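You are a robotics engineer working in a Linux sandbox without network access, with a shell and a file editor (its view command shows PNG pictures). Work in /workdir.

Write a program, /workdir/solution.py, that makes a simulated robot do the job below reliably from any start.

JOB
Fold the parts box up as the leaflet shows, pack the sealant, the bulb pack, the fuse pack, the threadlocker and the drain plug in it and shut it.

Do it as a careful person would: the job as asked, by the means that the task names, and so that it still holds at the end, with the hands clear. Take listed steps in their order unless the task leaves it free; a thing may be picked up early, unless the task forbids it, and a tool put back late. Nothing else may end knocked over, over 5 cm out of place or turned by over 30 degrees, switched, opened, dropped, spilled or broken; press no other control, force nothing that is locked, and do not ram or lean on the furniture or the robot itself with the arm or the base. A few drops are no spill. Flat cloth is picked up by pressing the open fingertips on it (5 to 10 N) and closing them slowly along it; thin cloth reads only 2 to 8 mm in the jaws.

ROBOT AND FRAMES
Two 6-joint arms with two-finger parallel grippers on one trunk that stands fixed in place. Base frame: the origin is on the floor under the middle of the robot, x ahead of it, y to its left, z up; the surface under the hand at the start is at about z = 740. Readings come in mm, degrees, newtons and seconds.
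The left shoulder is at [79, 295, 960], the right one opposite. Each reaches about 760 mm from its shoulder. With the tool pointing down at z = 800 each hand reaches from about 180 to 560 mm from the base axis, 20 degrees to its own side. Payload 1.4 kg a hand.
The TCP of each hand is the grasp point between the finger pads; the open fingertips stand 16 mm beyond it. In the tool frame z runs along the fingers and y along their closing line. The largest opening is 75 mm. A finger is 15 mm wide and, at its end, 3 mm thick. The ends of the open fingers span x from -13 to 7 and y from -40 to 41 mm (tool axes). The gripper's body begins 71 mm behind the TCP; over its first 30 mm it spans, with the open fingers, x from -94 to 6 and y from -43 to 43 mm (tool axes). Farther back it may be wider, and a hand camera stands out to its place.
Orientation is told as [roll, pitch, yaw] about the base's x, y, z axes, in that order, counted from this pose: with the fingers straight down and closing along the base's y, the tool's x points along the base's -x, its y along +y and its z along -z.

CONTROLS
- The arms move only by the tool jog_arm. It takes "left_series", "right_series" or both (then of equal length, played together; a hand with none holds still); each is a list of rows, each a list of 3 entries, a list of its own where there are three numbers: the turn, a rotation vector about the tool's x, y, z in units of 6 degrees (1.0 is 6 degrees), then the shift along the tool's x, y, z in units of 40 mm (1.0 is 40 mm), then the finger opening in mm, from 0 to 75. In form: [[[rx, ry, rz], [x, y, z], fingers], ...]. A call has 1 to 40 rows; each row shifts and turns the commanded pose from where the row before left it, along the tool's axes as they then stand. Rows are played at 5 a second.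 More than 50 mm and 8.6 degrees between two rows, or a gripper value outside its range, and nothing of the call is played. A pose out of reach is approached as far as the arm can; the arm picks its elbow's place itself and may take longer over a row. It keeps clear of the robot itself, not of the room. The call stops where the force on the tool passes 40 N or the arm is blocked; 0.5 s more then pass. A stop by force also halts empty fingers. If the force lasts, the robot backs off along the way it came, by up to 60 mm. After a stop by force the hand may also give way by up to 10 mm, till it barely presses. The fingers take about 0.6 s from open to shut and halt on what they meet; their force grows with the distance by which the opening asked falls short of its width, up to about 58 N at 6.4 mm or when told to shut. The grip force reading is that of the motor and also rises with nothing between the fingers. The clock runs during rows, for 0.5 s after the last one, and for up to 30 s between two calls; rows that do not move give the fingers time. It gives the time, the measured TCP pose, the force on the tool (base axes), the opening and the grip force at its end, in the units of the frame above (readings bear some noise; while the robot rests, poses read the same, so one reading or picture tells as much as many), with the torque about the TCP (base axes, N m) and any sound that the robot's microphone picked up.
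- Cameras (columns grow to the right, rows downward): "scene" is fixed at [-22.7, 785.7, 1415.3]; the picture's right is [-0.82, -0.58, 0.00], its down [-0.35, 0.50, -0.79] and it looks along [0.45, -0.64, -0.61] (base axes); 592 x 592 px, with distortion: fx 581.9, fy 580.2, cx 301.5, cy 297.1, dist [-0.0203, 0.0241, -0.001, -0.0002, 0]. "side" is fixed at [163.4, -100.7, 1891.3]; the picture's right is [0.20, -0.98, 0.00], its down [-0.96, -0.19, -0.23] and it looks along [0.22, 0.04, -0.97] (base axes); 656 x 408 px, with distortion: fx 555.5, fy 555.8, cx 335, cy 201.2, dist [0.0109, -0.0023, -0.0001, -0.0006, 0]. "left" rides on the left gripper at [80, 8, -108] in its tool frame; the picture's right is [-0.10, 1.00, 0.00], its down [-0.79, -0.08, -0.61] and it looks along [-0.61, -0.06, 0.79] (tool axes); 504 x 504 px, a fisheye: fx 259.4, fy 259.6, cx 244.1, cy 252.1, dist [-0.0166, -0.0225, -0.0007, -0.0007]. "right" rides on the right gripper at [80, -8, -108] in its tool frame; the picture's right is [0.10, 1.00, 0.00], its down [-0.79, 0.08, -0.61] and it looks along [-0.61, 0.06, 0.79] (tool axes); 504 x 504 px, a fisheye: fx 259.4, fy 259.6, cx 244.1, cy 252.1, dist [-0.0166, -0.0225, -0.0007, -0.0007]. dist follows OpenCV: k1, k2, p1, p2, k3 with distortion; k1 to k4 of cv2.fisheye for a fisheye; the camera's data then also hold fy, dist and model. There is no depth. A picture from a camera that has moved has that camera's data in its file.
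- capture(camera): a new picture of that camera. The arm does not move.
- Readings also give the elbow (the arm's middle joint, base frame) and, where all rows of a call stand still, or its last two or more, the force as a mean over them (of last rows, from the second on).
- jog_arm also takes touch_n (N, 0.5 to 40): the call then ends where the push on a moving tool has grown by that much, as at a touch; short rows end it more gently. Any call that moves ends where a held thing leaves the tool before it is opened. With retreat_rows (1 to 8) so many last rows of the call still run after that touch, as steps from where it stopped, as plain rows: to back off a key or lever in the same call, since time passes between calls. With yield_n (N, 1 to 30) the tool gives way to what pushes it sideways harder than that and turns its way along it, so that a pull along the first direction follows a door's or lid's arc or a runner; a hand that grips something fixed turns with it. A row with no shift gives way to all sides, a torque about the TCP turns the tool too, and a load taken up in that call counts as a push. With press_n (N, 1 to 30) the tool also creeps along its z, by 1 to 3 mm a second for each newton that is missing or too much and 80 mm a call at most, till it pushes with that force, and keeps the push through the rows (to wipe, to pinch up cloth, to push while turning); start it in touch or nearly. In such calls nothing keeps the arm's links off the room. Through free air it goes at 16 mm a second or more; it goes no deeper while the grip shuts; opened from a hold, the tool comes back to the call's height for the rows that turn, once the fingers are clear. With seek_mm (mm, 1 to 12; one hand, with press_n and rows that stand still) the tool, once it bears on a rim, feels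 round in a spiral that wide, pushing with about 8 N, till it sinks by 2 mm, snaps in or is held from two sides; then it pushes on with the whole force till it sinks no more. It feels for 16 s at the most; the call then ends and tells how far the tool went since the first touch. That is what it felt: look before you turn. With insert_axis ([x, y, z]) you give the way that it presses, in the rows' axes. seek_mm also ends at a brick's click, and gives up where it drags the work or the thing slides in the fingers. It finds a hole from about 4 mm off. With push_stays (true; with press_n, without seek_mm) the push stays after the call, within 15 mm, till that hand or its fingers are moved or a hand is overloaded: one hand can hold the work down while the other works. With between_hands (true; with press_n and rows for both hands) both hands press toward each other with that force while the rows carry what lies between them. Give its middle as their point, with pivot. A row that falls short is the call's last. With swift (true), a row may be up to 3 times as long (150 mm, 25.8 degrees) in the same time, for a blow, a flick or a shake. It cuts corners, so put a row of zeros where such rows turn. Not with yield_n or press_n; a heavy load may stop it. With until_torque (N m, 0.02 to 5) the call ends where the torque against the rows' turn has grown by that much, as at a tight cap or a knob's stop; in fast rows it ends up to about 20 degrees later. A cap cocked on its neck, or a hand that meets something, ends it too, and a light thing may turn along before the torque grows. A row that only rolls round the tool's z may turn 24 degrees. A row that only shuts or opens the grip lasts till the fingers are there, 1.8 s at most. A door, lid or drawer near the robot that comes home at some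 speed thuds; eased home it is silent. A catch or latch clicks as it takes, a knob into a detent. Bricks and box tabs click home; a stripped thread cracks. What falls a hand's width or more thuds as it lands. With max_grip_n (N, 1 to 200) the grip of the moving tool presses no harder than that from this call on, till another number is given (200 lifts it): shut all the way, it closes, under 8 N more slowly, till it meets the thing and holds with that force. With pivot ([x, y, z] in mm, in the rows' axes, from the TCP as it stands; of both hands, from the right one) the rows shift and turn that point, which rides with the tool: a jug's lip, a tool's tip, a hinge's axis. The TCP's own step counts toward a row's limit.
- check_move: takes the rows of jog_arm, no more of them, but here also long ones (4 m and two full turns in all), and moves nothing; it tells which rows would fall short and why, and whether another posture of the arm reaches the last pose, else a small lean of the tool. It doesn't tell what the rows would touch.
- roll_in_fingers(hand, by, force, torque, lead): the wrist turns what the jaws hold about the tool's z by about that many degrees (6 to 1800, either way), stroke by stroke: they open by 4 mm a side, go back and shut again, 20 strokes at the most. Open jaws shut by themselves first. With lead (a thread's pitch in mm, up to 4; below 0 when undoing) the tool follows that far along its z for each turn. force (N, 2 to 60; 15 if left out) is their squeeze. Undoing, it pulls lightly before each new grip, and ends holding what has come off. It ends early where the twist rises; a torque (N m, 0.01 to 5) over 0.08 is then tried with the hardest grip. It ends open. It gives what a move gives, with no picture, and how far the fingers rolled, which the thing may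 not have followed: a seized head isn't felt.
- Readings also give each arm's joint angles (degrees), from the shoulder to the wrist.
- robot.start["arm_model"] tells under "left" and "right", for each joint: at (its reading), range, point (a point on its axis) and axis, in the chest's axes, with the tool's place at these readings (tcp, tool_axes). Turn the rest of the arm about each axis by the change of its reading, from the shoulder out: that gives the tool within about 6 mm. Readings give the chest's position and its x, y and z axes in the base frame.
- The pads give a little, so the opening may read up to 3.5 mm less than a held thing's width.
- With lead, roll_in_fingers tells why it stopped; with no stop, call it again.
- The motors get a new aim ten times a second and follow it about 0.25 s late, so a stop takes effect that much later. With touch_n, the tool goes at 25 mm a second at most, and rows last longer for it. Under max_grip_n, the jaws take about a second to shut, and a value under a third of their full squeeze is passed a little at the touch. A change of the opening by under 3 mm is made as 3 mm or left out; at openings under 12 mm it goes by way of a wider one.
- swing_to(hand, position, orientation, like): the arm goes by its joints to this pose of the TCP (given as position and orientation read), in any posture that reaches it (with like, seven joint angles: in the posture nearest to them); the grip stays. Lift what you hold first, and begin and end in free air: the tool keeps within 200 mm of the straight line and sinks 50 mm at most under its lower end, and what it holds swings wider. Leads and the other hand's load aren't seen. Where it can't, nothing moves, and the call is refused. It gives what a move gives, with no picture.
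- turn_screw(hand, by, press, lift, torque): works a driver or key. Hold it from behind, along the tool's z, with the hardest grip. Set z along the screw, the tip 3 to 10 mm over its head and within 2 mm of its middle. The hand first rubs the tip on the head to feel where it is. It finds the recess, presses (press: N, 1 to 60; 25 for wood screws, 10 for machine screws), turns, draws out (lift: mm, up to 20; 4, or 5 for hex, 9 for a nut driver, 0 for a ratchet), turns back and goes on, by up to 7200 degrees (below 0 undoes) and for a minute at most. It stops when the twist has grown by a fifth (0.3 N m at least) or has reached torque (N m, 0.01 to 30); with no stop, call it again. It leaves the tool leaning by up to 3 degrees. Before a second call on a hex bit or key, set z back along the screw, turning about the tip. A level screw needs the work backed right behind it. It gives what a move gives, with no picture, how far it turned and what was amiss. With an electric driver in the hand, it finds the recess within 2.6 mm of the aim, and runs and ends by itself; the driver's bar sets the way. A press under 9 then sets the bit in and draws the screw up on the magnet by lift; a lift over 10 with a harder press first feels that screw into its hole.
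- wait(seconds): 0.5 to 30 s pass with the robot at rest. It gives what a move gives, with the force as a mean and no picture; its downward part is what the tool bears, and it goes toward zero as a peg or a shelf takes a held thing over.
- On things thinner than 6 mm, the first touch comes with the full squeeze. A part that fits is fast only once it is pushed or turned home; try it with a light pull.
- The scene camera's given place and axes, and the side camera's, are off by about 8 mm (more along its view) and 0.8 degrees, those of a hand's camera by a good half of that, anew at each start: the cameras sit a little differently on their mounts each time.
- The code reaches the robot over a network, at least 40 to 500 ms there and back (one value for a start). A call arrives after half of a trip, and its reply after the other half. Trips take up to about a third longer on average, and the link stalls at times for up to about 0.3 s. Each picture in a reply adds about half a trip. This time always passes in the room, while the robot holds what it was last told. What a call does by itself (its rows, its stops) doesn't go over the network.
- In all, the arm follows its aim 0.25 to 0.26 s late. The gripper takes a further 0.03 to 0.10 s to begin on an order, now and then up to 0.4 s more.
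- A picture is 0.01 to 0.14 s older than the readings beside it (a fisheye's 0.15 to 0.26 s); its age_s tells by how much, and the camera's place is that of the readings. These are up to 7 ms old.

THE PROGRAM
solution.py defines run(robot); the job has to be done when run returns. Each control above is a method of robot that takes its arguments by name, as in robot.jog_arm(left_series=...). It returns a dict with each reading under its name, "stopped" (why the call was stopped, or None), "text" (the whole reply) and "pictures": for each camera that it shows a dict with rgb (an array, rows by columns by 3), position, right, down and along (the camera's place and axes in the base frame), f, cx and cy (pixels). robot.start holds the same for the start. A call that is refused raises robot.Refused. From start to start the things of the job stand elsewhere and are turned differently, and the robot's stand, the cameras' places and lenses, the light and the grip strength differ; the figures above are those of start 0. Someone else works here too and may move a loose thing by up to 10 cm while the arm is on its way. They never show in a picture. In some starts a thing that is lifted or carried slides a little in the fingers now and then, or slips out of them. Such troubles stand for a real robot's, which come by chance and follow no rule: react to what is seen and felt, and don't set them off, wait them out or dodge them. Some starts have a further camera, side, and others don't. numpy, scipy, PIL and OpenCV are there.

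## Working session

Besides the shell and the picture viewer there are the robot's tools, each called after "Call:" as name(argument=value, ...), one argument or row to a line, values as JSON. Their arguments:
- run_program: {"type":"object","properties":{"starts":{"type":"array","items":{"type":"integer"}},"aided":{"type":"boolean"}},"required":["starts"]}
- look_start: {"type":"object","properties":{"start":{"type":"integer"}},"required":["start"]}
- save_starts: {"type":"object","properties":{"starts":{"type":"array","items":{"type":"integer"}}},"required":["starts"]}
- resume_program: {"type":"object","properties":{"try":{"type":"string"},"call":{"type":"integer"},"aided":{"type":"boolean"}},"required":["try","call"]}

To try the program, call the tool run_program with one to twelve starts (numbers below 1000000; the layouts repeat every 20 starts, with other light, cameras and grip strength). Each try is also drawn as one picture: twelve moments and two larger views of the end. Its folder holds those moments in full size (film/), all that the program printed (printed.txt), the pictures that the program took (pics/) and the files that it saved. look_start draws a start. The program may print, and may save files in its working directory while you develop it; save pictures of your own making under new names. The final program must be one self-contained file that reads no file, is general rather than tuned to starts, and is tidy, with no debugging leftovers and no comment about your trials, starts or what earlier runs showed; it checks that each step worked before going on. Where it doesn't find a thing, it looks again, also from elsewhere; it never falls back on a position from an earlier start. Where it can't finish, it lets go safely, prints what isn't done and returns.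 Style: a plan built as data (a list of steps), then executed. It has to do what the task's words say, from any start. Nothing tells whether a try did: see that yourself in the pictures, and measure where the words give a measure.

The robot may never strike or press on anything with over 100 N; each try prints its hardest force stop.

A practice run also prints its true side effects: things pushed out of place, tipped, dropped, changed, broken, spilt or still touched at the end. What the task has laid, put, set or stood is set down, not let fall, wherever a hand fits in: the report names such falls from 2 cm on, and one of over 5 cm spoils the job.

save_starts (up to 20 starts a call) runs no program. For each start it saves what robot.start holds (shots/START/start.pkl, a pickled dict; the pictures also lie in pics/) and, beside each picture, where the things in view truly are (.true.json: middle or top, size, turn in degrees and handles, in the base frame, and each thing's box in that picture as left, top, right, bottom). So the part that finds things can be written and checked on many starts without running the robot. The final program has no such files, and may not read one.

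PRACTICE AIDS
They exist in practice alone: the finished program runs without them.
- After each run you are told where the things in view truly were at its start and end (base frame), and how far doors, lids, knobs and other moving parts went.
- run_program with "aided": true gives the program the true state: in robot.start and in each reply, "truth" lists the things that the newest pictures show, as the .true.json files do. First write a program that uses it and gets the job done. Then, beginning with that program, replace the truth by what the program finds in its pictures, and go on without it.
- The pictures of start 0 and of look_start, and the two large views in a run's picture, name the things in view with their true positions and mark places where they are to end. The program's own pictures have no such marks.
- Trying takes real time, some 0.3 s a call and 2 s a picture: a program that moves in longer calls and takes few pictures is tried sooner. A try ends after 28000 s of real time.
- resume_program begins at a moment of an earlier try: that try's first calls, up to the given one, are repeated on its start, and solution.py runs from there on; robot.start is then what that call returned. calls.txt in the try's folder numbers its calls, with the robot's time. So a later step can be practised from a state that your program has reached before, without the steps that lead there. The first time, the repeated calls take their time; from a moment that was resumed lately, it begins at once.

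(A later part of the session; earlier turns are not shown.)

Call:
run_program(
  starts=[1,2,3,4,5,6],
  aided=true,
)

```text
start 1: the program ran to its end; ended at 1505 s after 729 calls; force stops 0; side effects: none; picture: runs/074_start1/film.png
truly, at the start (base frame, mm): parts box middle [320.0, -111.0, 741.0], turned 9.0 degrees; sealant middle [536.0, -402.0, 751.0], turned 80.0 degrees; parts box inside top [320.0, -110.0, 743.0], turned 9.0 degrees; bulb pack middle [217.0, -377.0, 751.0], turned 62.0 degrees; fuse pack middle [498.0, -258.0, 749.0], turned -137.0 degrees; threadlocker middle [394.0, 454.0, 750.0], turned 131.0 degrees; drain plug middle [405.0, 257.0, 751.0], turned -119.0 degrees; parts box lid middle [286.0, 97.0, 741.0], turned to 0.0 degrees (shut 90.0, open 0.0); parts box back wall middle [302.0, -5.0, 741.0], turned to -0.0 degrees (shut 90.0, open 0.0); parts box left lid wing middle [169.0, 81.0, 741.0], turned to 0.0 degrees (shut 90.0, open 0.0); parts box front wall middle [337.0, -218.0, 741.0], turned to -0.0 degrees (shut 90.0, open 0.0); parts box left back ear middle [176.0, -26.0, 741.0], turned to 0.0 degrees (shut 90.0, open 0.0); parts box lid flap middle [270.0, 194.0, 741.0], turned to 0.0 degrees (shut 90.0, open 0.0); parts box wall top middle [342.0, -248.0, 741.0], turned to -0.0 degrees (shut 90.0, open 0.0); parts box right lid wing middle [401.0, 119.0, 741.0], turned to 0.0 degrees (shut 90.0, open 0.0); parts box left front ear middle [211.0, -238.0, 741.0], turned to -0.0 degrees (shut 90.0, open 0.0)
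truly, at the end (base frame, mm): parts box middle [382.0, -27.0, 741.0], turned -1.0 degrees; sealant middle [412.0, 22.0, 754.0], turned -180.0 degrees; parts box inside top [382.0, -25.0, 743.0], turned -1.0 degrees; bulb pack middle [378.0, -50.0, 754.0], turned 89.0 degrees; fuse pack middle [453.0, -381.0, 749.0], turned 179.0 degrees; threadlocker middle [406.0, 457.0, 750.0], turned 179.0 degrees; drain plug middle [348.0, 413.0, 751.0], turned -90.0 degrees; parts box lid flap middle [387.0, 270.0, 762.0], turned to 65.0 degrees (shut 90.0, open 0.0); parts box left lid wing middle [291.0, 189.0, 762.0], turned to 97.7 degrees (shut 90.0, open 0.0); parts box lid middle [386.0, 184.0, 741.0], turned to -0.0 degrees (shut 90.0, open 0.0); parts box wall top middle [381.0, -106.0, 794.0], turned to 90.9 degrees (shut 90.0, open 0.0); parts box right lid wing middle [479.0, 186.0, 762.0], turned to 98.8 degrees (shut 90.0, open 0.0); parts box front wall middle [381.0, -109.0, 768.0], turned to 89.5 degrees (shut 90.0, open 0.0); parts box left front ear middle [308.0, -104.0, 768.0], turned to 89.6 degrees (shut 90.0, open 0.0); parts box inner wall middle [381.0, -102.0, 768.0], turned to 88.3 degrees (shut 90.0, open 0.0); parts box right front ear middle [452.0, -107.0, 768.0], turned to 89.6 degrees (shut 90.0, open 0.0)
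truly, parts that move: parts box lid turns from 90 (shut) to 0 (open) degrees: 0 at the start, -0.1 to 1 on the way, -0 at the end; parts box back wall turns from 90 (shut) to 0 (open) degrees: -0 at the start, -1.3 to 1 on the way, 0 at the end; parts box left lid wing turns from 90 (shut) to 0 (open) degrees: 0 at the start, 0 to 172 on the way, 97.7 at the end; parts box front wall turns from 90 (shut) to 0 (open) degrees: -0 at the start, -0.1 to 90.5 on the way, 89.5 at the end; parts box left back ear turns from 90 (shut) to 0 (open) degrees: 0 at the start, -72.2 to 154.9 on the way, 86.1 at the end; parts box lid flap turns from 90 (shut) to 0 (open) degrees: 0 at the start, 0 to 120 on the way, 65 at the end; parts box wall top turns from 90 (shut) to 0 (open) degrees: -0 at the start, -0 to 97.8 on the way, 90.9 at the end; parts box right lid wing turns from 90 (shut) to 0 (open) degrees: 0 at the start, 0 to 172 on the way, 98.8 at the end
fails [1, 19, 19, 23, 23, 23, 23] left pack the fuse pack t 1505

start 2: the program ran to its end; ended at 1265 s after 685 calls; force stops 0; side effects: none; picture: runs/074_start2/film.png
truly, at the start (base frame, mm): parts box middle [470.0, -123.0, 741.0], turned 19.0 degrees; sealant middle [541.0, -396.0, 751.0], turned 0.0 degrees; parts box inside top [469.0, -122.0, 743.0], turned 19.0 degrees; bulb pack middle [395.0, -419.0, 751.0], turned 130.0 degrees; fuse pack middle [648.0, -480.0, 749.0], turned -171.0 degrees; threadlocker middle [433.0, 400.0, 750.0], turned 143.0 degrees; drain plug middle [523.0, 240.0, 751.0], turned -11.0 degrees; parts box lid flap middle [371.0, 170.0, 741.0], turned to 0.0 degrees (shut 90.0, open 0.0); parts box left front ear middle [383.0, -266.0, 741.0],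 turned to -0.0 degrees (shut 90.0, open 0.0); parts box lid middle [402.0, 77.0, 741.0], turned to 0.0 degrees (shut 90.0, open 0.0); parts box right lid wing middle [513.0, 118.0, 741.0], turned to 0.0 degrees (shut 90.0, open 0.0); parts box left lid wing middle [290.0, 43.0, 741.0], turned to 0.0 degrees (shut 90.0, open 0.0); parts box inner wall middle [523.0, -282.0, 741.0], turned to -0.0 degrees (shut 90.0, open 0.0)
truly, at the end (base frame, mm): parts box middle [383.0, -36.0, 741.0], turned 2.0 degrees; sealant middle [365.0, 13.0, 754.0], turned 2.0 degrees; parts box inside top [383.0, -34.0, 743.0], turned 2.0 degrees; bulb pack middle [380.0, -57.0, 754.0], turned -88.0 degrees; fuse pack middle [541.0, -471.0, 749.0], turned 180.0 degrees; threadlocker middle [422.0, 428.0, 750.0], turned 180.0 degrees; drain plug middle [542.0, 411.0, 751.0], turned -41.0 degrees; parts box lid flap middle [374.0, 263.0, 761.0], turned to 60.9 degrees (shut 90.0, open 0.0); parts box left lid wing middle [282.0, 176.0, 762.0], turned to 96.4 degrees (shut 90.0, open 0.0); parts box lid middle [376.0, 176.0, 742.0], turned to -0.0 degrees (shut 90.0, open 0.0); parts box wall top middle [385.0, -114.0, 795.0], turned to 90.2 degrees (shut 90.0, open 0.0); parts box right lid wing middle [470.0, 182.0, 762.0], turned to 98.3 degrees (shut 90.0, open 0.0); parts box left front ear middle [313.0, -116.0, 768.0], turned to 89.6 degrees (shut 90.0, open 0.0); parts box front wall middle [385.0, -117.0, 768.0], turned to 89.5 degrees (shut 90.0, open 0.0); parts box inner wall middle [385.0, -110.0, 768.0], turned to 89.0 degrees (shut 90.0, open 0.0); parts box right front ear middle [457.0, -112.0, 768.0], turned to 89.6 degrees (shut 90.0, open 0.0)
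truly, parts that move: parts box lid flap turns from 90 (shut) to 0 (open) degrees: 0 at the start, 0 to 113.5 on the way, 60.9 at the end; parts box left front ear turns from 90 (shut) to 0 (open) degrees: -0 at the start, -68.6 to 151.9 on the way, 89.6 at the end; parts box lid turns from 90 (shut) to 0 (open) degrees: 0 at the start, -0.2 to 1 on the way, -0 at the end; parts box right lid wing turns from 90 (shut) to 0 (open) degrees: 0 at the start, 0 to 172 on the way, 98.3 at the end; parts box left lid wing turns from 90 (shut) to 0 (open) degrees: 0 at the start, 0 to 172 on the way, 96.4 at the end; parts box inner wall turns from 90 (shut) to 0 (open) degrees: -0 at the start, -0 to 111.2 on the way, 89 at the end; parts box left side turns from 90 (shut) to 0 (open) degrees: 0 at the start, 0 to 157.9 on the way, 90 at the end; parts box wall top turns from 90 (shut) to 0 (open) degrees: -0 at the start, -0.3 to 96 on the way, 90.2 at the end
fails [19, 19, 23, 23, 23, 23] left pack the fuse pack t 1265

start 3: the program ran to its end; ended at 1268 s after 545 calls; force stops 1, the hardest at 40 N; side effects: none; picture: runs/074_start3/film.png
truly, at the start (base frame, mm): parts box middle [343.0, -167.0, 741.0], turned 3.0 degrees; sealant middle [563.0, -510.0, 751.0], turned 130.0 degrees; parts box inside top [343.0, -165.0, 743.0], turned 3.0 degrees; bulb pack middle [400.0, -453.0, 751.0], turned -69.0 degrees; fuse pack middle [684.0, -387.0, 749.0], turned 164.0 degrees; threadlocker middle [479.0, 202.0, 750.0], turned 177.0 degrees; drain plug middle [560.0, 269.0, 751.0], turned 148.0 degrees; parts box front wall middle [348.0, -275.0, 741.0], turned to -0.0 degrees (shut 90.0, open 0.0); parts box wall top middle [349.0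, -305.0, 741.0], turned to -0.0 degrees (shut 90.0, open 0.0); parts box left front ear middle [220.0, -280.0, 741.0], turned to -0.0 degrees (shut 90.0, open 0.0); parts box inner wall middle [350.0, -334.0, 741.0], turned to -0.0 degrees (shut 90.0, open 0.0); parts box left side middle [215.0, -172.0, 741.0], turned to 0.0 degrees (shut 90.0, open 0.0); parts box right front ear middle [476.0, -269.0, 741.0], turned to -0.0 degrees (shut 90.0, open 0.0); parts box right side middle [471.0, -161.0, 741.0], turned to 0.0 degrees (shut 90.0, open 0.0); parts box lid flap middle [330.0, 143.0, 741.0], turned to 0.0 degrees (shut 90.0, open 0.0); parts box back wall middle [338.0, -59.0, 741.0], turned to -0.0 degrees (shut 90.0, open 0.0)
truly, at the end (base frame, mm): parts box middle [390.0, -30.0, 741.0], turned 1.0 degrees; sealant middle [370.0, 17.0, 754.0], turned -180.0 degrees; parts box inside top [390.0, -29.0, 743.0], turned 1.0 degrees; bulb pack middle [385.0, -55.0, 754.0], turned 90.0 degrees; fuse pack middle [690.0, -389.0, 749.0], turned 165.0 degrees; threadlocker middle [434.0, 425.0, 750.0], turned -180.0 degrees; drain plug middle [553.0, 410.0, 751.0], turned 175.0 degrees; parts box lid flap middle [386.0, 268.0, 761.0], turned to 62.6 degrees (shut 90.0, open 0.0); parts box left lid wing middle [293.0, 183.0, 762.0], turned to 97.3 degrees (shut 90.0, open 0.0); parts box lid middle [387.0, 181.0, 741.0], turned to -0.0 degrees (shut 90.0, open 0.0); parts box wall top middle [391.0, -109.0, 794.0], turned to 91.3 degrees (shut 90.0, open 0.0); parts box right lid wing middle [481.0, 185.0, 762.0], turned to 98.6 degrees (shut 90.0, open 0.0); parts box left front ear middle [319.0, -110.0, 768.0], turned to 89.6 degrees (shut 90.0, open 0.0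); parts box front wall middle [391.0, -112.0, 768.0], turned to 89.5 degrees (shut 90.0, open 0.0); parts box inner wall middle [391.0, -105.0, 768.0], turned to 87.9 degrees (shut 90.0, open 0.0); parts box right front ear middle [463.0, -108.0, 768.0], turned to 89.6 degrees (shut 90.0, open 0.0)
truly, parts that move: parts box front wall turns from 90 (shut) to 0 (open) degrees: -0 at the start, -0.1 to 90.5 on the way, 89.5 at the end; parts box wall top turns from 90 (shut) to 0 (open) degrees: -0 at the start, -0 to 97.3 on the way, 91.3 at the end; parts box left front ear turns from 90 (shut) to 0 (open) degrees: -0 at the start, -44.6 to 151.7 on the way, 89.6 at the end; parts box inner wall turns from 90 (shut) to 0 (open) degrees: -0 at the start, -0 to 111.5 on the way, 87.9 at the end; parts box left side turns from 90 (shut) to 0 (open) degrees: 0 at the start, 0 to 151 on the way, 90 at the end; parts box right front ear turns from 90 (shut) to 0 (open) degrees: -0 at the start, -70.4 to 151.4 on the way, 89.6 at the end; parts box right side turns from 90 (shut) to 0 (open) degrees: 0 at the start, 0 to 159.4 on the way, 90.7 at the end; parts box lid flap turns from 90 (shut) to 0 (open) degrees: 0 at the start, 0 to 114.5 on the way, 62.6 at the end
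fails [1, 19, 19, 23, 23, 23, 23] left pack the fuse pack t 1268

start 4: the program ran to its end; ended at 1068 s after 393 calls; force stops 0; side effects: none; picture: runs/074_start4/film.png
truly, at the start (base frame, mm): parts box middle [482.0, 3.0, 741.0], turned -2.0 degrees; sealant middle [426.0, -310.0, 751.0], turned -28.0 degrees; parts box inside top [482.0, 5.0, 743.0], turned -2.0 degrees; bulb pack middle [319.0, -212.0, 751.0], turned -124.0 degrees; fuse pack middle [498.0, -396.0, 749.0], turned 148.0 degrees; threadlocker middle [237.0, 324.0, 750.0], turned -104.0 degrees; drain plug middle [349.0, 532.0, 751.0], turned -120.0 degrees; parts box left back ear middle [358.0, 115.0, 741.0], turned to 0.0 degrees (shut 90.0, open 0.0); parts box left lid wing middle [372.0, 222.0, 741.0], turned to 0.0 degrees (shut 90.0, open 0.0); parts box left side middle [354.0, 7.0, 741.0], turned to 0.0 degrees (shut 90.0, open 0.0); parts box left front ear middle [351.0, -100.0, 741.0], turned to -0.0 degrees (shut 90.0, open 0.0); parts box back wall middle [486.0, 111.0, 741.0], turned to -0.0 degrees (shut 90.0, open 0.0); parts box lid middle [489.0, 214.0, 741.0], turned to 0.0 degrees (shut 90.0, open 0.0); parts box inner wall middle [477.0, -164.0, 741.0], turned to -0.0 degrees (shut 90.0, open 0.0); parts box wall top middle [478.0, -135.0, 741.0], turned to -0.0 degrees (shut 90.0, open 0.0); parts box front wall middle [479.0, -105.0, 741.0], turned to -0.0 degrees (shut 90.0, open 0.0)
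truly, at the end (base frame, mm): parts box middle [380.0, -27.0, 742.0], turned -1.0 degrees; sealant middle [424.0, -443.0, 751.0], turned -25.0 degrees; parts box inside top [380.0, -26.0, 743.0], turned -1.0 degrees; bulb pack middle [319.0, -385.0, 751.0], turned -180.0 degrees; fuse pack middle [498.0, -396.0, 749.0], turned 148.0 degrees; threadlocker middle [298.0, 427.0, 750.0], turned 180.0 degrees; drain plug middle [349.0, 532.0, 751.0], turned -120.0 degrees; parts box lid flap middle [384.0, 281.0, 749.0], turned to 20.6 degrees (shut 90.0, open 0.0); parts box left lid wing middle [289.0, 188.0, 762.0], turned to 98.3 degrees (shut 90.0, open 0.0); parts box lid middle [383.0, 184.0, 741.0], turned to 0.0 degrees (shut 90.0, open 0.0); parts box right lid wing middle [475.0, 186.0, 761.0], turned to 103.6 degrees (shut 90.0, open 0.0); parts box wall top middle [379.0, -106.0, 795.0], turned to 89.9 degrees (shut 90.0, open 0.0); parts box front wall middle [379.0, -109.0, 768.0], turned to 89.5 degrees (shut 90.0, open 0.0); parts box left front ear middle [307.0, -105.0, 768.0], turned to 89.6 degrees (shut 90.0, open 0.0); parts box inner wall middle [379.0, -102.0, 768.0], turned to 89.4 degrees (shut 90.0, open 0.0); parts box right front ear middle [451.0, -107.0, 768.0], turned to 89.6 degrees (shut 90.0, open 0.0)
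truly, parts that move: parts box left back ear turns from 90 (shut) to 0 (open) degrees: 0 at the start, -72.5 to 156.4 on the way, 87.6 at the end; parts box left lid wing turns from 90 (shut) to 0 (open) degrees: 0 at the start, 0 to 172 on the way, 98.3 at the end; parts box left side turns from 90 (shut) to 0 (open) degrees: 0 at the start, 0 to 159 on the way, 90.6 at the end; parts box left front ear turns from 90 (shut) to 0 (open) degrees: -0 at the start, -70.5 to 151.8 on the way, 89.6 at the end; parts box back wall turns from 90 (shut) to 0 (open) degrees: -0 at the start, -1.4 to 0.4 on the way, -0 at the end; parts box lid turns from 90 (shut) to 0 (open) degrees: 0 at the start, 0 to 1 on the way, 0 at the end; parts box inner wall turns from 90 (shut) to 0 (open) degrees: -0 at the start, -0 to 112 on the way, 89.4 at the end; parts box wall top turns from 90 (shut) to 0 (open) degrees: -0 at the start, -0.3 to 96.5 on the way, 89.9 at the end
fails [19, 19, 19, 19] left fold up the far wing t 1068

start 5: the program ran to its end; ended at 1091 s after 489 calls; force stops 1, the hardest at 40 N; side effects: none; picture: runs/074_start5/film.png
truly, at the start (base frame, mm): parts box middle [446.0, 86.0, 741.0], turned 23.0 degrees; sealant middle [748.0, -242.0, 751.0], turned -82.0 degrees; parts box inside top [445.0, 87.0, 743.0], turned 23.0 degrees; bulb pack middle [456.0, -261.0, 751.0], turned -22.0 degrees; fuse pack middle [652.0, -153.0, 749.0], turned -112.0 degrees; threadlocker middle [724.0, 477.0, 750.0], turned 104.0 degrees; drain plug middle [539.0, 408.0, 751.0], turned -82.0 degrees; parts box back wall middle [403.0, 185.0, 741.0], turned to -0.0 degrees (shut 90.0, open 0.0); parts box left back ear middle [286.0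, 135.0, 741.0], turned to 0.0 degrees (shut 90.0, open 0.0); parts box lid middle [363.0, 280.0, 741.0], turned to 0.0 degrees (shut 90.0, open 0.0); parts box left lid wing middle [254.0, 237.0, 741.0], turned to 0.0 degrees (shut 90.0, open 0.0); parts box left side middle [328.0, 36.0, 741.0], turned to 0.0 degrees (shut 90.0, open 0.0); parts box right back ear middle [521.0, 235.0, 741.0], turned to 0.0 degrees (shut 90.0, open 0.0); parts box right lid wing middle [470.0, 329.0, 741.0], turned to 0.0 degrees (shut 90.0, open 0.0); parts box right side middle [564.0, 136.0, 741.0], turned to 0.0 degrees (shut 90.0, open 0.0); parts box lid flap middle [324.0, 371.0, 741.0], turned to 0.0 degrees (shut 90.0, open 0.0)
truly, at the end (base frame, mm): parts box middle [387.0, -30.0, 742.0], turned 1.0 degrees; sealant middle [749.0, -242.0, 751.0], turned -82.0 degrees; parts box inside top [387.0, -28.0, 743.0], turned 1.0 degrees; bulb pack middle [453.0, -381.0, 751.0], turned -1.0 degrees; fuse pack middle [652.0, -153.0, 749.0], turned -112.0 degrees; threadlocker middle [724.0, 477.0, 750.0], turned 104.0 degrees; drain plug middle [541.0, 425.0, 751.0], turned -80.0 degrees; parts box lid flap middle [383.0, 267.0, 762.0], turned to 65.3 degrees (shut 90.0, open 0.0); parts box left lid wing middle [289.0, 183.0, 762.0], turned to 97.0 degrees (shut 90.0, open 0.0); parts box lid middle [384.0, 181.0, 741.0], turned to 0.0 degrees (shut 90.0, open 0.0); parts box wall top middle [388.0, -109.0, 795.0], turned to 90.3 degrees (shut 90.0, open 0.0); parts box right lid wing middle [476.0, 186.0, 761.0], turned to 103.3 degrees (shut 90.0, open 0.0); parts box left front ear middle [316.0, -110.0, 768.0], turned to 89.6 degrees (shut 90.0, open 0.0); parts box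 front wall middle [388.0, -112.0, 768.0], turned to 89.5 degrees (shut 90.0, open 0.0); parts box inner wall middle [388.0, -105.0, 768.0], turned to 88.9 degrees (shut 90.0, open 0.0); parts box right front ear middle [460.0, -108.0, 768.0], turned to 89.6 degrees (shut 90.0, open 0.0)
truly, parts that move: parts box back wall turns from 90 (shut) to 0 (open) degrees: -0 at the start, -1 to 0.4 on the way, -0 at the end; parts box left back ear turns from 90 (shut) to 0 (open) degrees: 0 at the start, -72.8 to 155.3 on the way, 86.4 at the end; parts box lid turns from 90 (shut) to 0 (open) degrees: 0 at the start, 0 to 1.9 on the way, 0 at the end; parts box left lid wing turns from 90 (shut) to 0 (open) degrees: 0 at the start, 0 to 172 on the way, 97 at the end; parts box left side turns from 90 (shut) to 0 (open) degrees: 0 at the start, 0 to 159.2 on the way, 90 at the end; parts box right back ear turns from 90 (shut) to 0 (open) degrees: 0 at the start, -73.4 to 155.7 on the way, 86.8 at the end; parts box right lid wing turns from 90 (shut) to 0 (open) degrees: 0 at the start, 0 to 172 on the way, 103.3 at the end; parts box right side turns from 90 (shut) to 0 (open) degrees: 0 at the start, 0 to 159.3 on the way, 90.4 at the end
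fails [19, 19, 21, 21, 21, 21] left pack the sealant t 1091

start 6: the program ran to its end; ended at 1610 s after 726 calls; force stops 0; side effects: none; picture: runs/074_start6/film.png
truly, at the start (base frame, mm): parts box middle [413.0, 35.0, 741.0], turned 34.0 degrees; sealant middle [361.0, -272.0, 751.0], turned -147.0 degrees; parts box inside top [412.0, 36.0, 743.0], turned 34.0 degrees; bulb pack middle [533.0, -184.0, 751.0], turned 60.0 degrees; fuse pack middle [615.0, -315.0, 749.0], turned -44.0 degrees; threadlocker middle [375.0, 461.0, 750.0], turned -85.0 degrees; drain plug middle [454.0, 446.0, 751.0], turned 142.0 degrees; parts box lid middle [293.0, 209.0, 741.0], turned to -0.0 degrees (shut 90.0, open 0.0); parts box back wall middle [351.0, 124.0, 741.0], turned to -0.0 degrees (shut 90.0, open 0.0); parts box left lid wing middle [194.0, 146.0, 741.0], turned to 0.0 degrees (shut 90.0, open 0.0); parts box left back ear middle [246.0, 51.0, 741.0], turned to 0.0 degrees (shut 90.0, open 0.0); parts box lid flap middle [237.0, 290.0, 741.0], turned to 0.0 degrees (shut 90.0, open 0.0); parts box right lid wing middle [388.0, 278.0, 741.0], turned to 0.0 degrees (shut 90.0, open 0.0); parts box right back ear middle [457.0, 196.0, 741.0], turned to 0.0 degrees (shut 90.0, open 0.0); parts box left side middle [307.0, -38.0, 741.0], turned to 0.0 degrees (shut 90.0, open 0.0); parts box right side middle [518.0, 107.0, 741.0], turned to 0.0 degrees (shut 90.0, open 0.0)
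truly, at the end (base frame, mm): parts box middle [389.0, -32.0, 741.0], turned 0.0 degrees; sealant middle [375.0, 13.0, 754.0], turned -179.0 degrees; parts box inside top [389.0, -30.0, 743.0], turned 0.0 degrees; bulb pack middle [385.0, -52.0, 754.0], turned 91.0 degrees; fuse pack middle [555.0, -382.0, 749.0], turned 0.0 degrees; threadlocker middle [375.0, 461.0, 750.0], turned -85.0 degrees; drain plug middle [454.0, 446.0, 751.0], turned 142.0 degrees; parts box lid flap middle [387.0, 265.0, 762.0], turned to 64.9 degrees (shut 90.0, open 0.0); parts box left lid wing middle [293.0, 182.0, 762.0], turned to 98.0 degrees (shut 90.0, open 0.0); parts box lid middle [388.0, 180.0, 742.0], turned to -0.0 degrees (shut 90.0, open 0.0); parts box wall top middle [389.0, -110.0, 795.0], turned to 89.7 degrees (shut 90.0, open 0.0); parts box left front ear middle [317.0, -111.0, 768.0], turned to 89.6 degrees (shut 90.0, open 0.0); parts box right lid wing middle [481.0, 183.0, 762.0], turned to 99.0 degrees (shut 90.0, open 0.0); parts box front wall middle [389.0, -114.0, 768.0], turned to 89.5 degrees (shut 90.0, open 0.0); parts box inner wall middle [389.0, -106.0, 768.0], turned to 89.5 degrees (shut 90.0, open 0.0); parts box right front ear middle [461.0, -110.0, 768.0], turned to 89.6 degrees (shut 90.0, open 0.0)
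truly, parts that move: parts box lid turns from 90 (shut) to 0 (open) degrees: -0 at the start, -0 to 1 on the way, -0 at the end; parts box back wall turns from 90 (shut) to 0 (open) degrees: -0 at the start, -0.9 to 0.5 on the way, 0 at the end; parts box left lid wing turns from 90 (shut) to 0 (open) degrees: 0 at the start, 0 to 172 on the way, 98 at the end; parts box left back ear turns from 90 (shut) to 0 (open) degrees: 0 at the start, -73.7 to 155.3 on the way, 86.1 at the end; parts box lid flap turns from 90 (shut) to 0 (open) degrees: 0 at the start, 0 to 117.2 on the way, 64.9 at the end; parts box right lid wing turns from 90 (shut) to 0 (open) degrees: 0 at the start, 0 to 172 on the way, 99 at the end; parts box right back ear turns from 90 (shut) to 0 (open) degrees: 0 at the start, -73.5 to 155.6 on the way, 86.6 at the end; parts box left side turns from 90 (shut) to 0 (open) degrees: 0 at the start, 0 to 159.4 on the way, 90.4 at the end
fails [10, 10, 10, 23, 23, 23, 23] left pack the fuse pack t 1610
```

```bash
cd /workdir/dev; python notable.py 074
```

```text
== 074_start1
[1] @42 t110 make room and bring the blank near [320, -112] 
  ! While trying to make room and bring the blank near: a move was cut short: row 2 (row 2: the arm would meet the robot's body; short by 4.0 mm and 0.0 degrees).
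  FAILED
[17] @312 t805 press the tabs home [381, -29] -1
   SOUND 316 click, click
[19] @342 t870 fold up the far wing [380, -31] -1
  #356 NO 134/0.85 e [-3, -3] FWi114(99)~8
  ! After trying to fold up the far wing: the left arm has no free way to [379.  -5. 916.].
  FAILED
[19] @356 t896 fold up the far wing [381, -28] -1
  ! While trying to fold up the far wing: it is not known how the box stands.
  #359 NO 159/0.89 e [-3, -3] FWi116(99)~8
  ! After trying to fold up the far wing: a move was cut short: row 12 (row 12: the arm would meet the other arm; short by 3.0 mm and 1.0 degrees).
  FAILED
[19] @361 t912 fold up the far wing [381, -28] -1
  ! While trying to fold up the far wing: it is not known how the box stands.
[21] @382 t949 pack the sealant [382, -30] -1
  #386 seal 0.68 at [549, -370] e[13, 32] 1
  #388 seal 0.46 at [554, -359] e[18, 43] -1
[23] @412 t1023 pack the fuse pack [380, -25] -1
  ! While trying to pack the fuse pack: the fuse pack does not come into the box.
   IW25(24) FS17(14) FWi22(19) flap20(20) FS96(95) NWi18(18) NS20(16) NS96(95) FBE88(88) NBE86(86) FFE88(87) NFE87(86) FW41(49) IW39(26) FW50(50) IW29(30) FW90(90) IW180(179) FW90(90) IW180(179) NWi98(98) FWi98(99) flap63(65)
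== 074_start2
[17] @276 t675 press the tabs home [380, -36] 2
   SOUND 280 click, click
[19] @304 t731 fold up the far wing [380, -39] 2
  #318 NO 157/0.97 FWi116(98)~10
  ! After trying to fold up the far wing: the left arm has no free way to [380. -13. 916.].
  FAILED
[19] @318 t754 fold up the far wing [381, -36] 2
  ! While trying to fold up the far wing: it is not known how the box stands.
  #321 NO 174/0.97 FWi116(98)~8
  ! After trying to fold up the far wing: a move was cut short: row 12 (row 12: the arm would meet the other arm; short by 6.0 mm and 1.0 degrees).
  FAILED
[19] @323 t767 fold up the far wing [381, -36] 2
  ! While trying to fold up the far wing: it is not known how the box stands.
  ! The left hand is not free yet: a move was cut short: row 2 (row 2: the arm would meet the other arm; short by 9.0 mm and 0.0 degrees).
[23] @371 t859 pack the fuse pack [383, -33] 2
  ! While trying to pack the fuse pack: the fuse pack does not come into the box.
  FAILED
[23] @449 t966 pack the fuse pack [383, -33] 2
  ! While trying to pack the fuse pack: the fuse pack does not come into the box.
  FAILED
   IW22(22) FS19(16) FWi22(18) flap20(19) FS96(95) NWi21(18) NS20(16) NS94(94) FBE86(86) NBE88(88) FFE87(86) NFE88(87) FW43(48) IW33(25) FW50(50) IW28(29) FW90(90) IW180(179) FW90(90) IW180(179) NWi97(96) FWi97(98) flap59(61)
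== 074_start3
[1] @42 t107 make room and bring the blank near [343, -167] 
   STOP 50 carry:1748 stopped in row 9 (left hand): the held thing left the tool; the commanded pose is now the measured one
  ! While trying to make room and bring the blank near: a move was cut short: stopped in row 9 (left hand): the held thing left the tool; the commanded pose is now the me
  FAILED
[17] @288 t756 press the tabs home [387, -32] 1
   SOUND 292 click, click
[19] @318 t820 fold up the far wing [386, -34] 0
  #333 NO 157/0.95 e [-2, -2] FWi113(99)~14
  ! After trying to fold up the far wing: the left arm has no free way to [386.  -9. 916.].
  FAILED
[19] @333 t847 fold up the far wing [387, -32] 0
  ! While trying to fold up the far wing: it is not known how the box stands.
  #336 NO 171/0.95 FWi130(99)~14
  ! After trying to fold up the far wing: a move was cut short: row 13 (row 13: the arm would meet the other arm; short by 13.0 mm and 1.0 degrees).
  FAILED
[19] @338 t862 fold up the far wing [387, -32] 0
  ! While trying to fold up the far wing: it is not known how the box stands.
  ! The left hand is not free yet: a move was cut short: row 1 (row 1: the arm would meet the other arm; short by 8.0 mm and 0.0 degrees).
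[23] @388 t970 pack the fuse pack [389, -28] 1
  ! While trying to pack the fuse pack: the fuse pack does not come into the box.
   IW24(24) FS20(18) FWi24(18) flap22(22) FS96(95) NWi19(18) NS21(17) NS90(89) FBE87(87) NBE88(87) FFE87(86) NFE87(86) FW47(49) IW28(26) FW50(50) IW30(31) FW90(90) IW180(179) FW90(90) IW180(179) NWi98(97) FWi98(99) flap60(63)
== 074_start4
[17] @301 t862 press the tabs home [380, -28] -1
   SOUND 305 click, click
[19] @329 t931 fold up the far wing [377, -30] -1
  ! After trying to fold up the far wing: the left arm has no free way to [376.  -7. 916.].
  FAILED
[19] @343 t960 fold up the far wing [378, -30] -1
  ! After trying to fold up the far wing: the left arm has no free way to [376.  -7. 916.].
  FAILED
[19] @359 t990 fold up the far wing [377, -30] -1
  ! After trying to fold up the far wing: the left arm has no free way to [377.  -6. 916.].
  FAILED
[19] @374 t1020 fold up the far wing [378, -29] -1
  ! After trying to fold up the far wing: the left arm has no free way to [377.  -6. 916.].
  FAILED
   IW24(24) FS20(18) FWi25(20) flap20(21) FS97(95) NWi21(19) NS21(18) NS96(95) FBE86(86) NBE88(88) FFE87(86) NFE87(87) FW49(51) IW27(26) FW52(51) IW32(33) FW90(90) IW180(179) FW90(90) IW180(179) NWi98(98) FWi88(100) FWi88(103) FWi88(103) FWi87(104)
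== 074_start5
[16] @255 t673 roll the inner wall over the ears [387, -31] 
   SOUND 280 click, click
[19] @311 t775 fold up the far wing [385, -34] 0
  ! After trying to fold up the far wing: the left arm has no free way to [386.  -9. 916.].
  FAILED
[19] @326 t800 fold up the far wing [387, -32] 1
  ! After trying to fold up the far wing: the left arm has no free way to [385.  -9. 916.].
  FAILED
[20] @357 t850 fold up the flap [386, -33] 1
  #361 NO 74/0.54 e [2, 2]
[21] @379 t890 pack the sealant [387, -32] 1
  #388 seal 0.67 at [740, -246] e[-8, -4] 22
  #397 seal 0.62 at [734, -244] e[-15, -2] 17
  #406 seal 0.68 at [741, -244] e[-8, -2] 15
  ! While trying to pack the sealant: the sealant does not come into the box.
  FAILED
[21] @410 t950 pack the sealant [387, -32] 1
  #433 seal 0.59 at [734, -243] e[-15, -1] 9
  ! While trying to pack the sealant: the sealant does not come into the box.
  FAILED
   IW24(23) FS19(18) FWi23(18) flap20(20) FS96(95) NWi24(19) NS22(18) NS96(95) FBE87(87) NBE87(86) FFE87(86) NFE87(87) FW47(48) IW28(27) FW50(50) IW29(30) FW90(90) IW180(179) FW90(90) IW180(179) NWi97(97) FWi90(98) FWi90(102) FWi116(103) flap63(65)
== 074_start6
[10] @182 t516 turn in the far back ear [386, -32] 1
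  ! While trying to turn in the far back ear: the left arm does not reach [521.  80. 790.].
  FAILED
[10] @197 t558 turn in the far back ear [389, -34] 0
  ! While trying to turn in the far back ear: the left arm does not reach [521.  79. 790.].
  FAILED
[10] @211 t594 turn in the far back ear [389, -34] 1
  ! While trying to turn in the far back ear: the left arm does not reach [522.  80. 790.].
  FAILED
[17] @324 t893 press the tabs home [388, -33] 1
   SOUND 328 click, click
[23] @411 t1093 pack the fuse pack [388, -28] 1
  ! While trying to pack the fuse pack: the fuse pack does not come into the box.
  FAILED
[23] @487 t1226 pack the fuse pack [388, -28] 1
  ! While trying to pack the fuse pack: the fuse pack does not come into the box.
  FAILED
[23] @567 t1353 pack the fuse pack [388, -28] 1
  ! While trying to pack the fuse pack: the fuse pack does not come into the box.
  FAILED
[23] @644 t1476 pack the fuse pack [388, -28] 1
  ! While trying to pack the fuse pack: the fuse pack does not come into the box.
   IW22(22) FS18(18) FWi23(20) flap20(20) FS97(95) NWi15(19) NS20(17) NS96(95) FBE87(87) NBE110(86) FFE86(86) NFE88(87) FW45(49) IW31(26) FW50(50) IW28(29) FW90(90) IW180(179) FW90(90) IW180(179) NWi98(98) FWi90(99) flap63(65)
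```

```bash
cd /workdir/dev && python - <<'EOF'
from lg import *
ims=[]
for run,calls in (('074_start1',(386,388)),('074_start5',(384,388))):
    L=load2(run)
    for i in calls:
        while L[i][0]!='capture': i+=1
        v=view_at(L[i]);t={x['name']:x for x in L[i][2]['truth']}.get('sealant');print(i,t and (t['centre'],t['yaw']))
        m=cv2.resize(v.lens['rgb'][::-1,::-1,::-1],(400,400),interpolation=cv2.INTER_CUBIC).copy();ims.append(m)
sheet(ims,4)
EOF
grep -h "seal" ../runs/074_start1/notes.txt | head; grep -h -m3 "stand\|seal" ../runs/074_start5/notes.txt; python lg.py 074_start5 380 392 | cut -c1-130 | grep -v cap; grep -n "FINGER_BALL\|def finger_balls\|def arm_balls" -A0 ../src/p1*.py; sed -n '/^def hand_balls/,/^def gap_to_balls/p' ../src/p1*.py | head -40
```

```text
386 ([536.0, -402.0, 751.0], 80.0)
388 ([536.0, -402.0, 751.0], 80.0)
388 ([748.0, -242.0, 751.0], -82.0)
388 ([748.0, -242.0, 751.0], -82.0)
  stand [573, -87] edge 0.0 station [378, -38] {'seal': [538, -404], 'bulb': [220, -378], 'fuse': [498, -259], 'thre': [404, 443], 'drai': [405, 257]}
[21] @382 t949 pack the sealant [382, -30] -1
  #386 seal 0.68 at [549, -370] e[13, 32] 1
  #388 seal 0.46 at [554, -359] e[18, 43] -1
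  stand [636, 147] edge 240.0 station [378, -38] {'seal': [748, -238], 'bulb': [456, -260], 'fuse': [654, -152], 'thre': [725, 462], 'drai': [540, 410]}
[21] @379 t890 pack the sealant [387, -32] 1
  #383 seal 0.76 at [754, -247] e[6, -5] 3
380 raise_hand:1230 r 9 [-12.3 167.2  66.1] [ 11.5 167.4  66. ] miss [-1, 3, -4] F [0, -1, -2] w 23.8 0.1   
381 go_to:1095 l 15 [-54.7 367.7 199.1] [-55.  353.5 198.8] miss [-3, -2, -1] F [0, 1, -2] w 14.2 0.0   
382 go_over:1726 r 19 [ 356.1 -180.5   77.9] [ 360.6 -246.    78.3] miss [-2, -2, 2] F [-9, -1, 0] w 65.7 0.2   
384 draw_nearer:1785 r 3 [ 365.6 -216.9   38. ] [ 366.6 -226.1   38. ] miss [-1, -1, 1] F [-9, 0, 1] w 9.3 0.0   
385 draw_nearer:1786 r 6 [ 366.1 -217.2   25.4] [ 367.1 -226.5   25.5] miss [0, -2, -1] F [1, 1, 6] w 9.3 0.2   
386 draw_nearer:1787 r 10 [ 303.8 -245.9    4.4] [ 304.8 -255.2    4.4] miss [-10, -1, -22] F [8, 3, 1] w 9.3 0.1   
387 draw_nearer:1788 r 9 [ 313.5 -241.4   61.1] [ 314.6 -250.6   61.1] miss [0, 4, -6] F [-1, 0, -3] w 9.3 0.0   
389 go_over:1726 r 9 [ 350.9 -186.8   77.3] [ 355.  -252.9   77.4] miss [0, 0, 1] F [-8, 0, 1] w 66.3 0.1   
391 go_over:1726 r 6 [ 364.1 -184.    77.7] [ 368.2 -250.2   77.8] miss [0, 0, 2] F [-9, 0, 0] w 66.3 0.1   
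180:FINGER_BALLS = np.array([[1, 1, 12, 4], [-3, 3, 2, 7], [-1, 6, -16, 8], [-22, 6, -16, 9], [-5, 13, -38, 13],
--
185:FINGER_BALL_COUNT = 2 * len(FINGER_BALLS)
186:HAND_BALL_COUNT = FINGER_BALL_COUNT + len(BODY_BALLS)
--
189:def arm_balls(side, q, opening):
--
192:    finger = FINGER_BALLS + vec(0, opening / 2, 0, 0)
```

View /workdir/v/m.png

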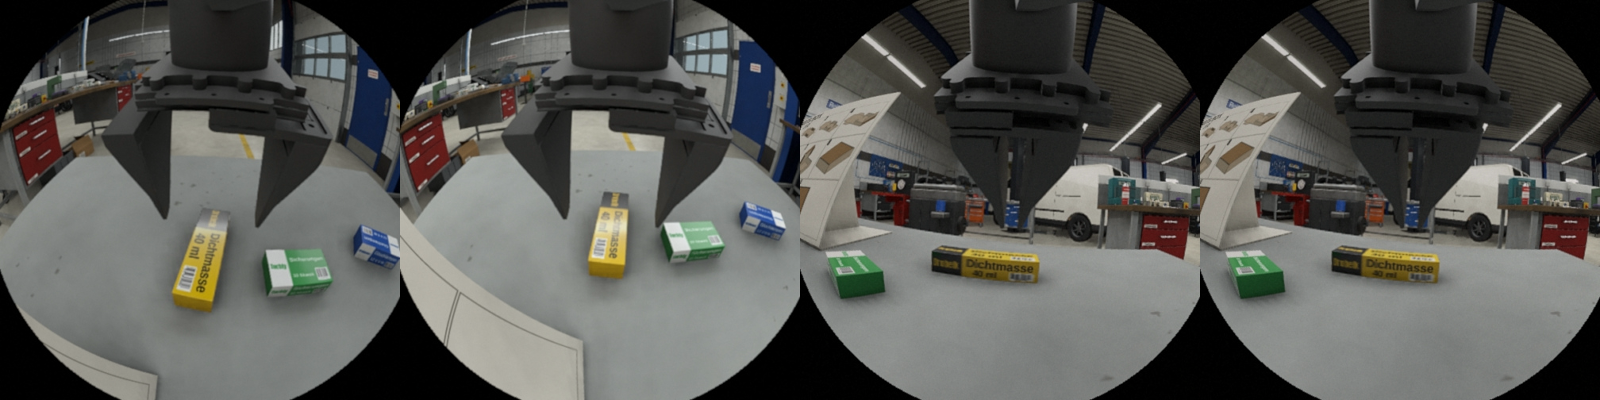

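```bash
cd /workdir/dev && cat > dry3.py <<'EOF'
"""a saved state on the fake robot"""
from dj import *
def load(run,call):
    d=glob.glob(f'/workdir/runs/{run}')[0];i,st=pickle.load(open(d+'/states.pkl','rb'))[call];job=pickle.loads(st);job.__class__=Job
    job.hold=getattr(lib,job.hold) if job.hold else None;b=job.bench
    r=Fake(int(run.split('start')[1])%20);r.T={h:a.sent for h,a in b.arms.items()};r.g={h:a.opening for h,a in b.arms.items()}
    b.hands.robot=Tap(r);b.measure=lambda *a:None;Packer.look_for=lambda *a:None;Packer.check_grip=lambda *a:None
    return i,job
EOF
python - <<'EOF'
from dry3 import *
i,job=load('074_start6',182);b=job.bench;a=job.folder.back;print(a.offsets,b.box.angles['far back ear'])
f=b.leeway
def lw(arm,pose,o):
    v=f(arm,pose,o);lw.n+=1
    if lw.n%6<2: print(r1(v),r1(arm.reach(pose)[0]),r1(arm.reach(pose)[1]))
    return v
lw.n=-1;b.leeway=lw
try: job.fold(PLAN[i])
except Trouble as e: print(e,[(f.name,f.lineno) for f in traceback.extract_tb(e.__traceback__)])
print(JOINT_RANGE)
EOF
sed -n '/^\[10\]/,/^\[12\]/p' ../runs/074_start6/notes.txt; sed -n '/^\[9\]/,/^\[10\]/p' ../runs/074_start3/notes.txt; grep -h STOP ../runs/074_start[35]/notes.txt | cut -c1-170; sed -n 180,184p ../src/p1*.py
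```

```text
[-0.1  0.3  0.3 -1.6  1.4  1.8] -39.57115972463571
2 [24, 72, 34, 80, 75, -105] 5
2 [24, 72, 34, 80, 75, -105] 5
[[-148.  173.]
 [ -88.  118.]
 [   2.  175.]
 [ -88.   88.]
 [   2.  178.]
 [-118.  118.]]
[10] @182 t516 turn in the far back ear [386, -32] 1
  ! While trying to turn in the far back ear: the left arm does not reach [521.  80. 790.].
  #195 ok 157/0.93 FBE-41(-42)
  #197 ok 228/0.99 e [1, -2] FBE-42
  FAILED
[10] @197 t558 turn in the far back ear [389, -34] 0
  ! While trying to turn in the far back ear: the left arm does not reach [521.  79. 790.].
  #209 ok 156/0.92 FBE-41(-42)
  #211 ok 223/0.98 e [1, -2] FBE-42
  FAILED
[10] @211 t594 turn in the far back ear [389, -34] 1
  ! While trying to turn in the far back ear: the left arm does not reach [522.  80. 790.].
  #223 ok 154/0.95 FBE-41(-42)
  #225 ok 224/0.98 e [1, -2] FBE-42
  FAILED
[10] @225 t630 turn in the far back ear [389, -34] 0
  #241 ok 164/0.99 e [1, -2] FBE87(87)
[11] @241 t677 turn in the near back ear [389, -34] 1
  #243 ok 136/0.93 e [-2, -3]
  #251 ok 215/0.96 NBE110(86)
[12] @251 t708 turn in the far front ear [388, -33] 1
[9] @167 t446 fold up the near side [378, -32] -1
  #189 ok 129/0.95 NS90(89) NFE-20(-21) NBE-21(-20)
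[10] @189 t502 turn in the far back ear [388, -31] 1
   STOP 50 carry:1748 stopped in row 9 (left hand): the held thing left the tool; the commanded pose is now the measured one
   STOP 539 draw_nearer:1787 stopped in row 8 (right hand): the force on the tool passed its limit at 40 N (the readings are from after the stop); the commanded pose is n
   STOP 270 roll_front:1494 stopped in row 2 (right hand): the held thing left the tool; the commanded pose is now the measured one
   STOP 449 draw_nearer:1787 stopped in row 8 (right hand): the force on the tool passed its limit at 40 N (the readings are from after the stop); the commanded pose is n
FINGER_BALLS = np.array([[1, 1, 12, 4], [-3, 3, 2, 7], [-1, 6, -16, 8], [-22, 6, -16, 9], [-5, 13, -38, 13],
                         [-30, 13, -40, 13], [-55, 13, -48, 10], [-82, 13, -55, 11.0]])
BODY_BALLS = np.vstack([[[x, y, -70, 15] for x in (-7, -44, -81) for y in (-33, 0, 33)], [[-82, 0, -98, 17]],
                        beads((-44, 0, -105), (-44, 0, -165), 3, 30), beads((0, 0, -123), (60, 7, -123), 4, 8),
                        [[88, 8, -120, 20]]])
```

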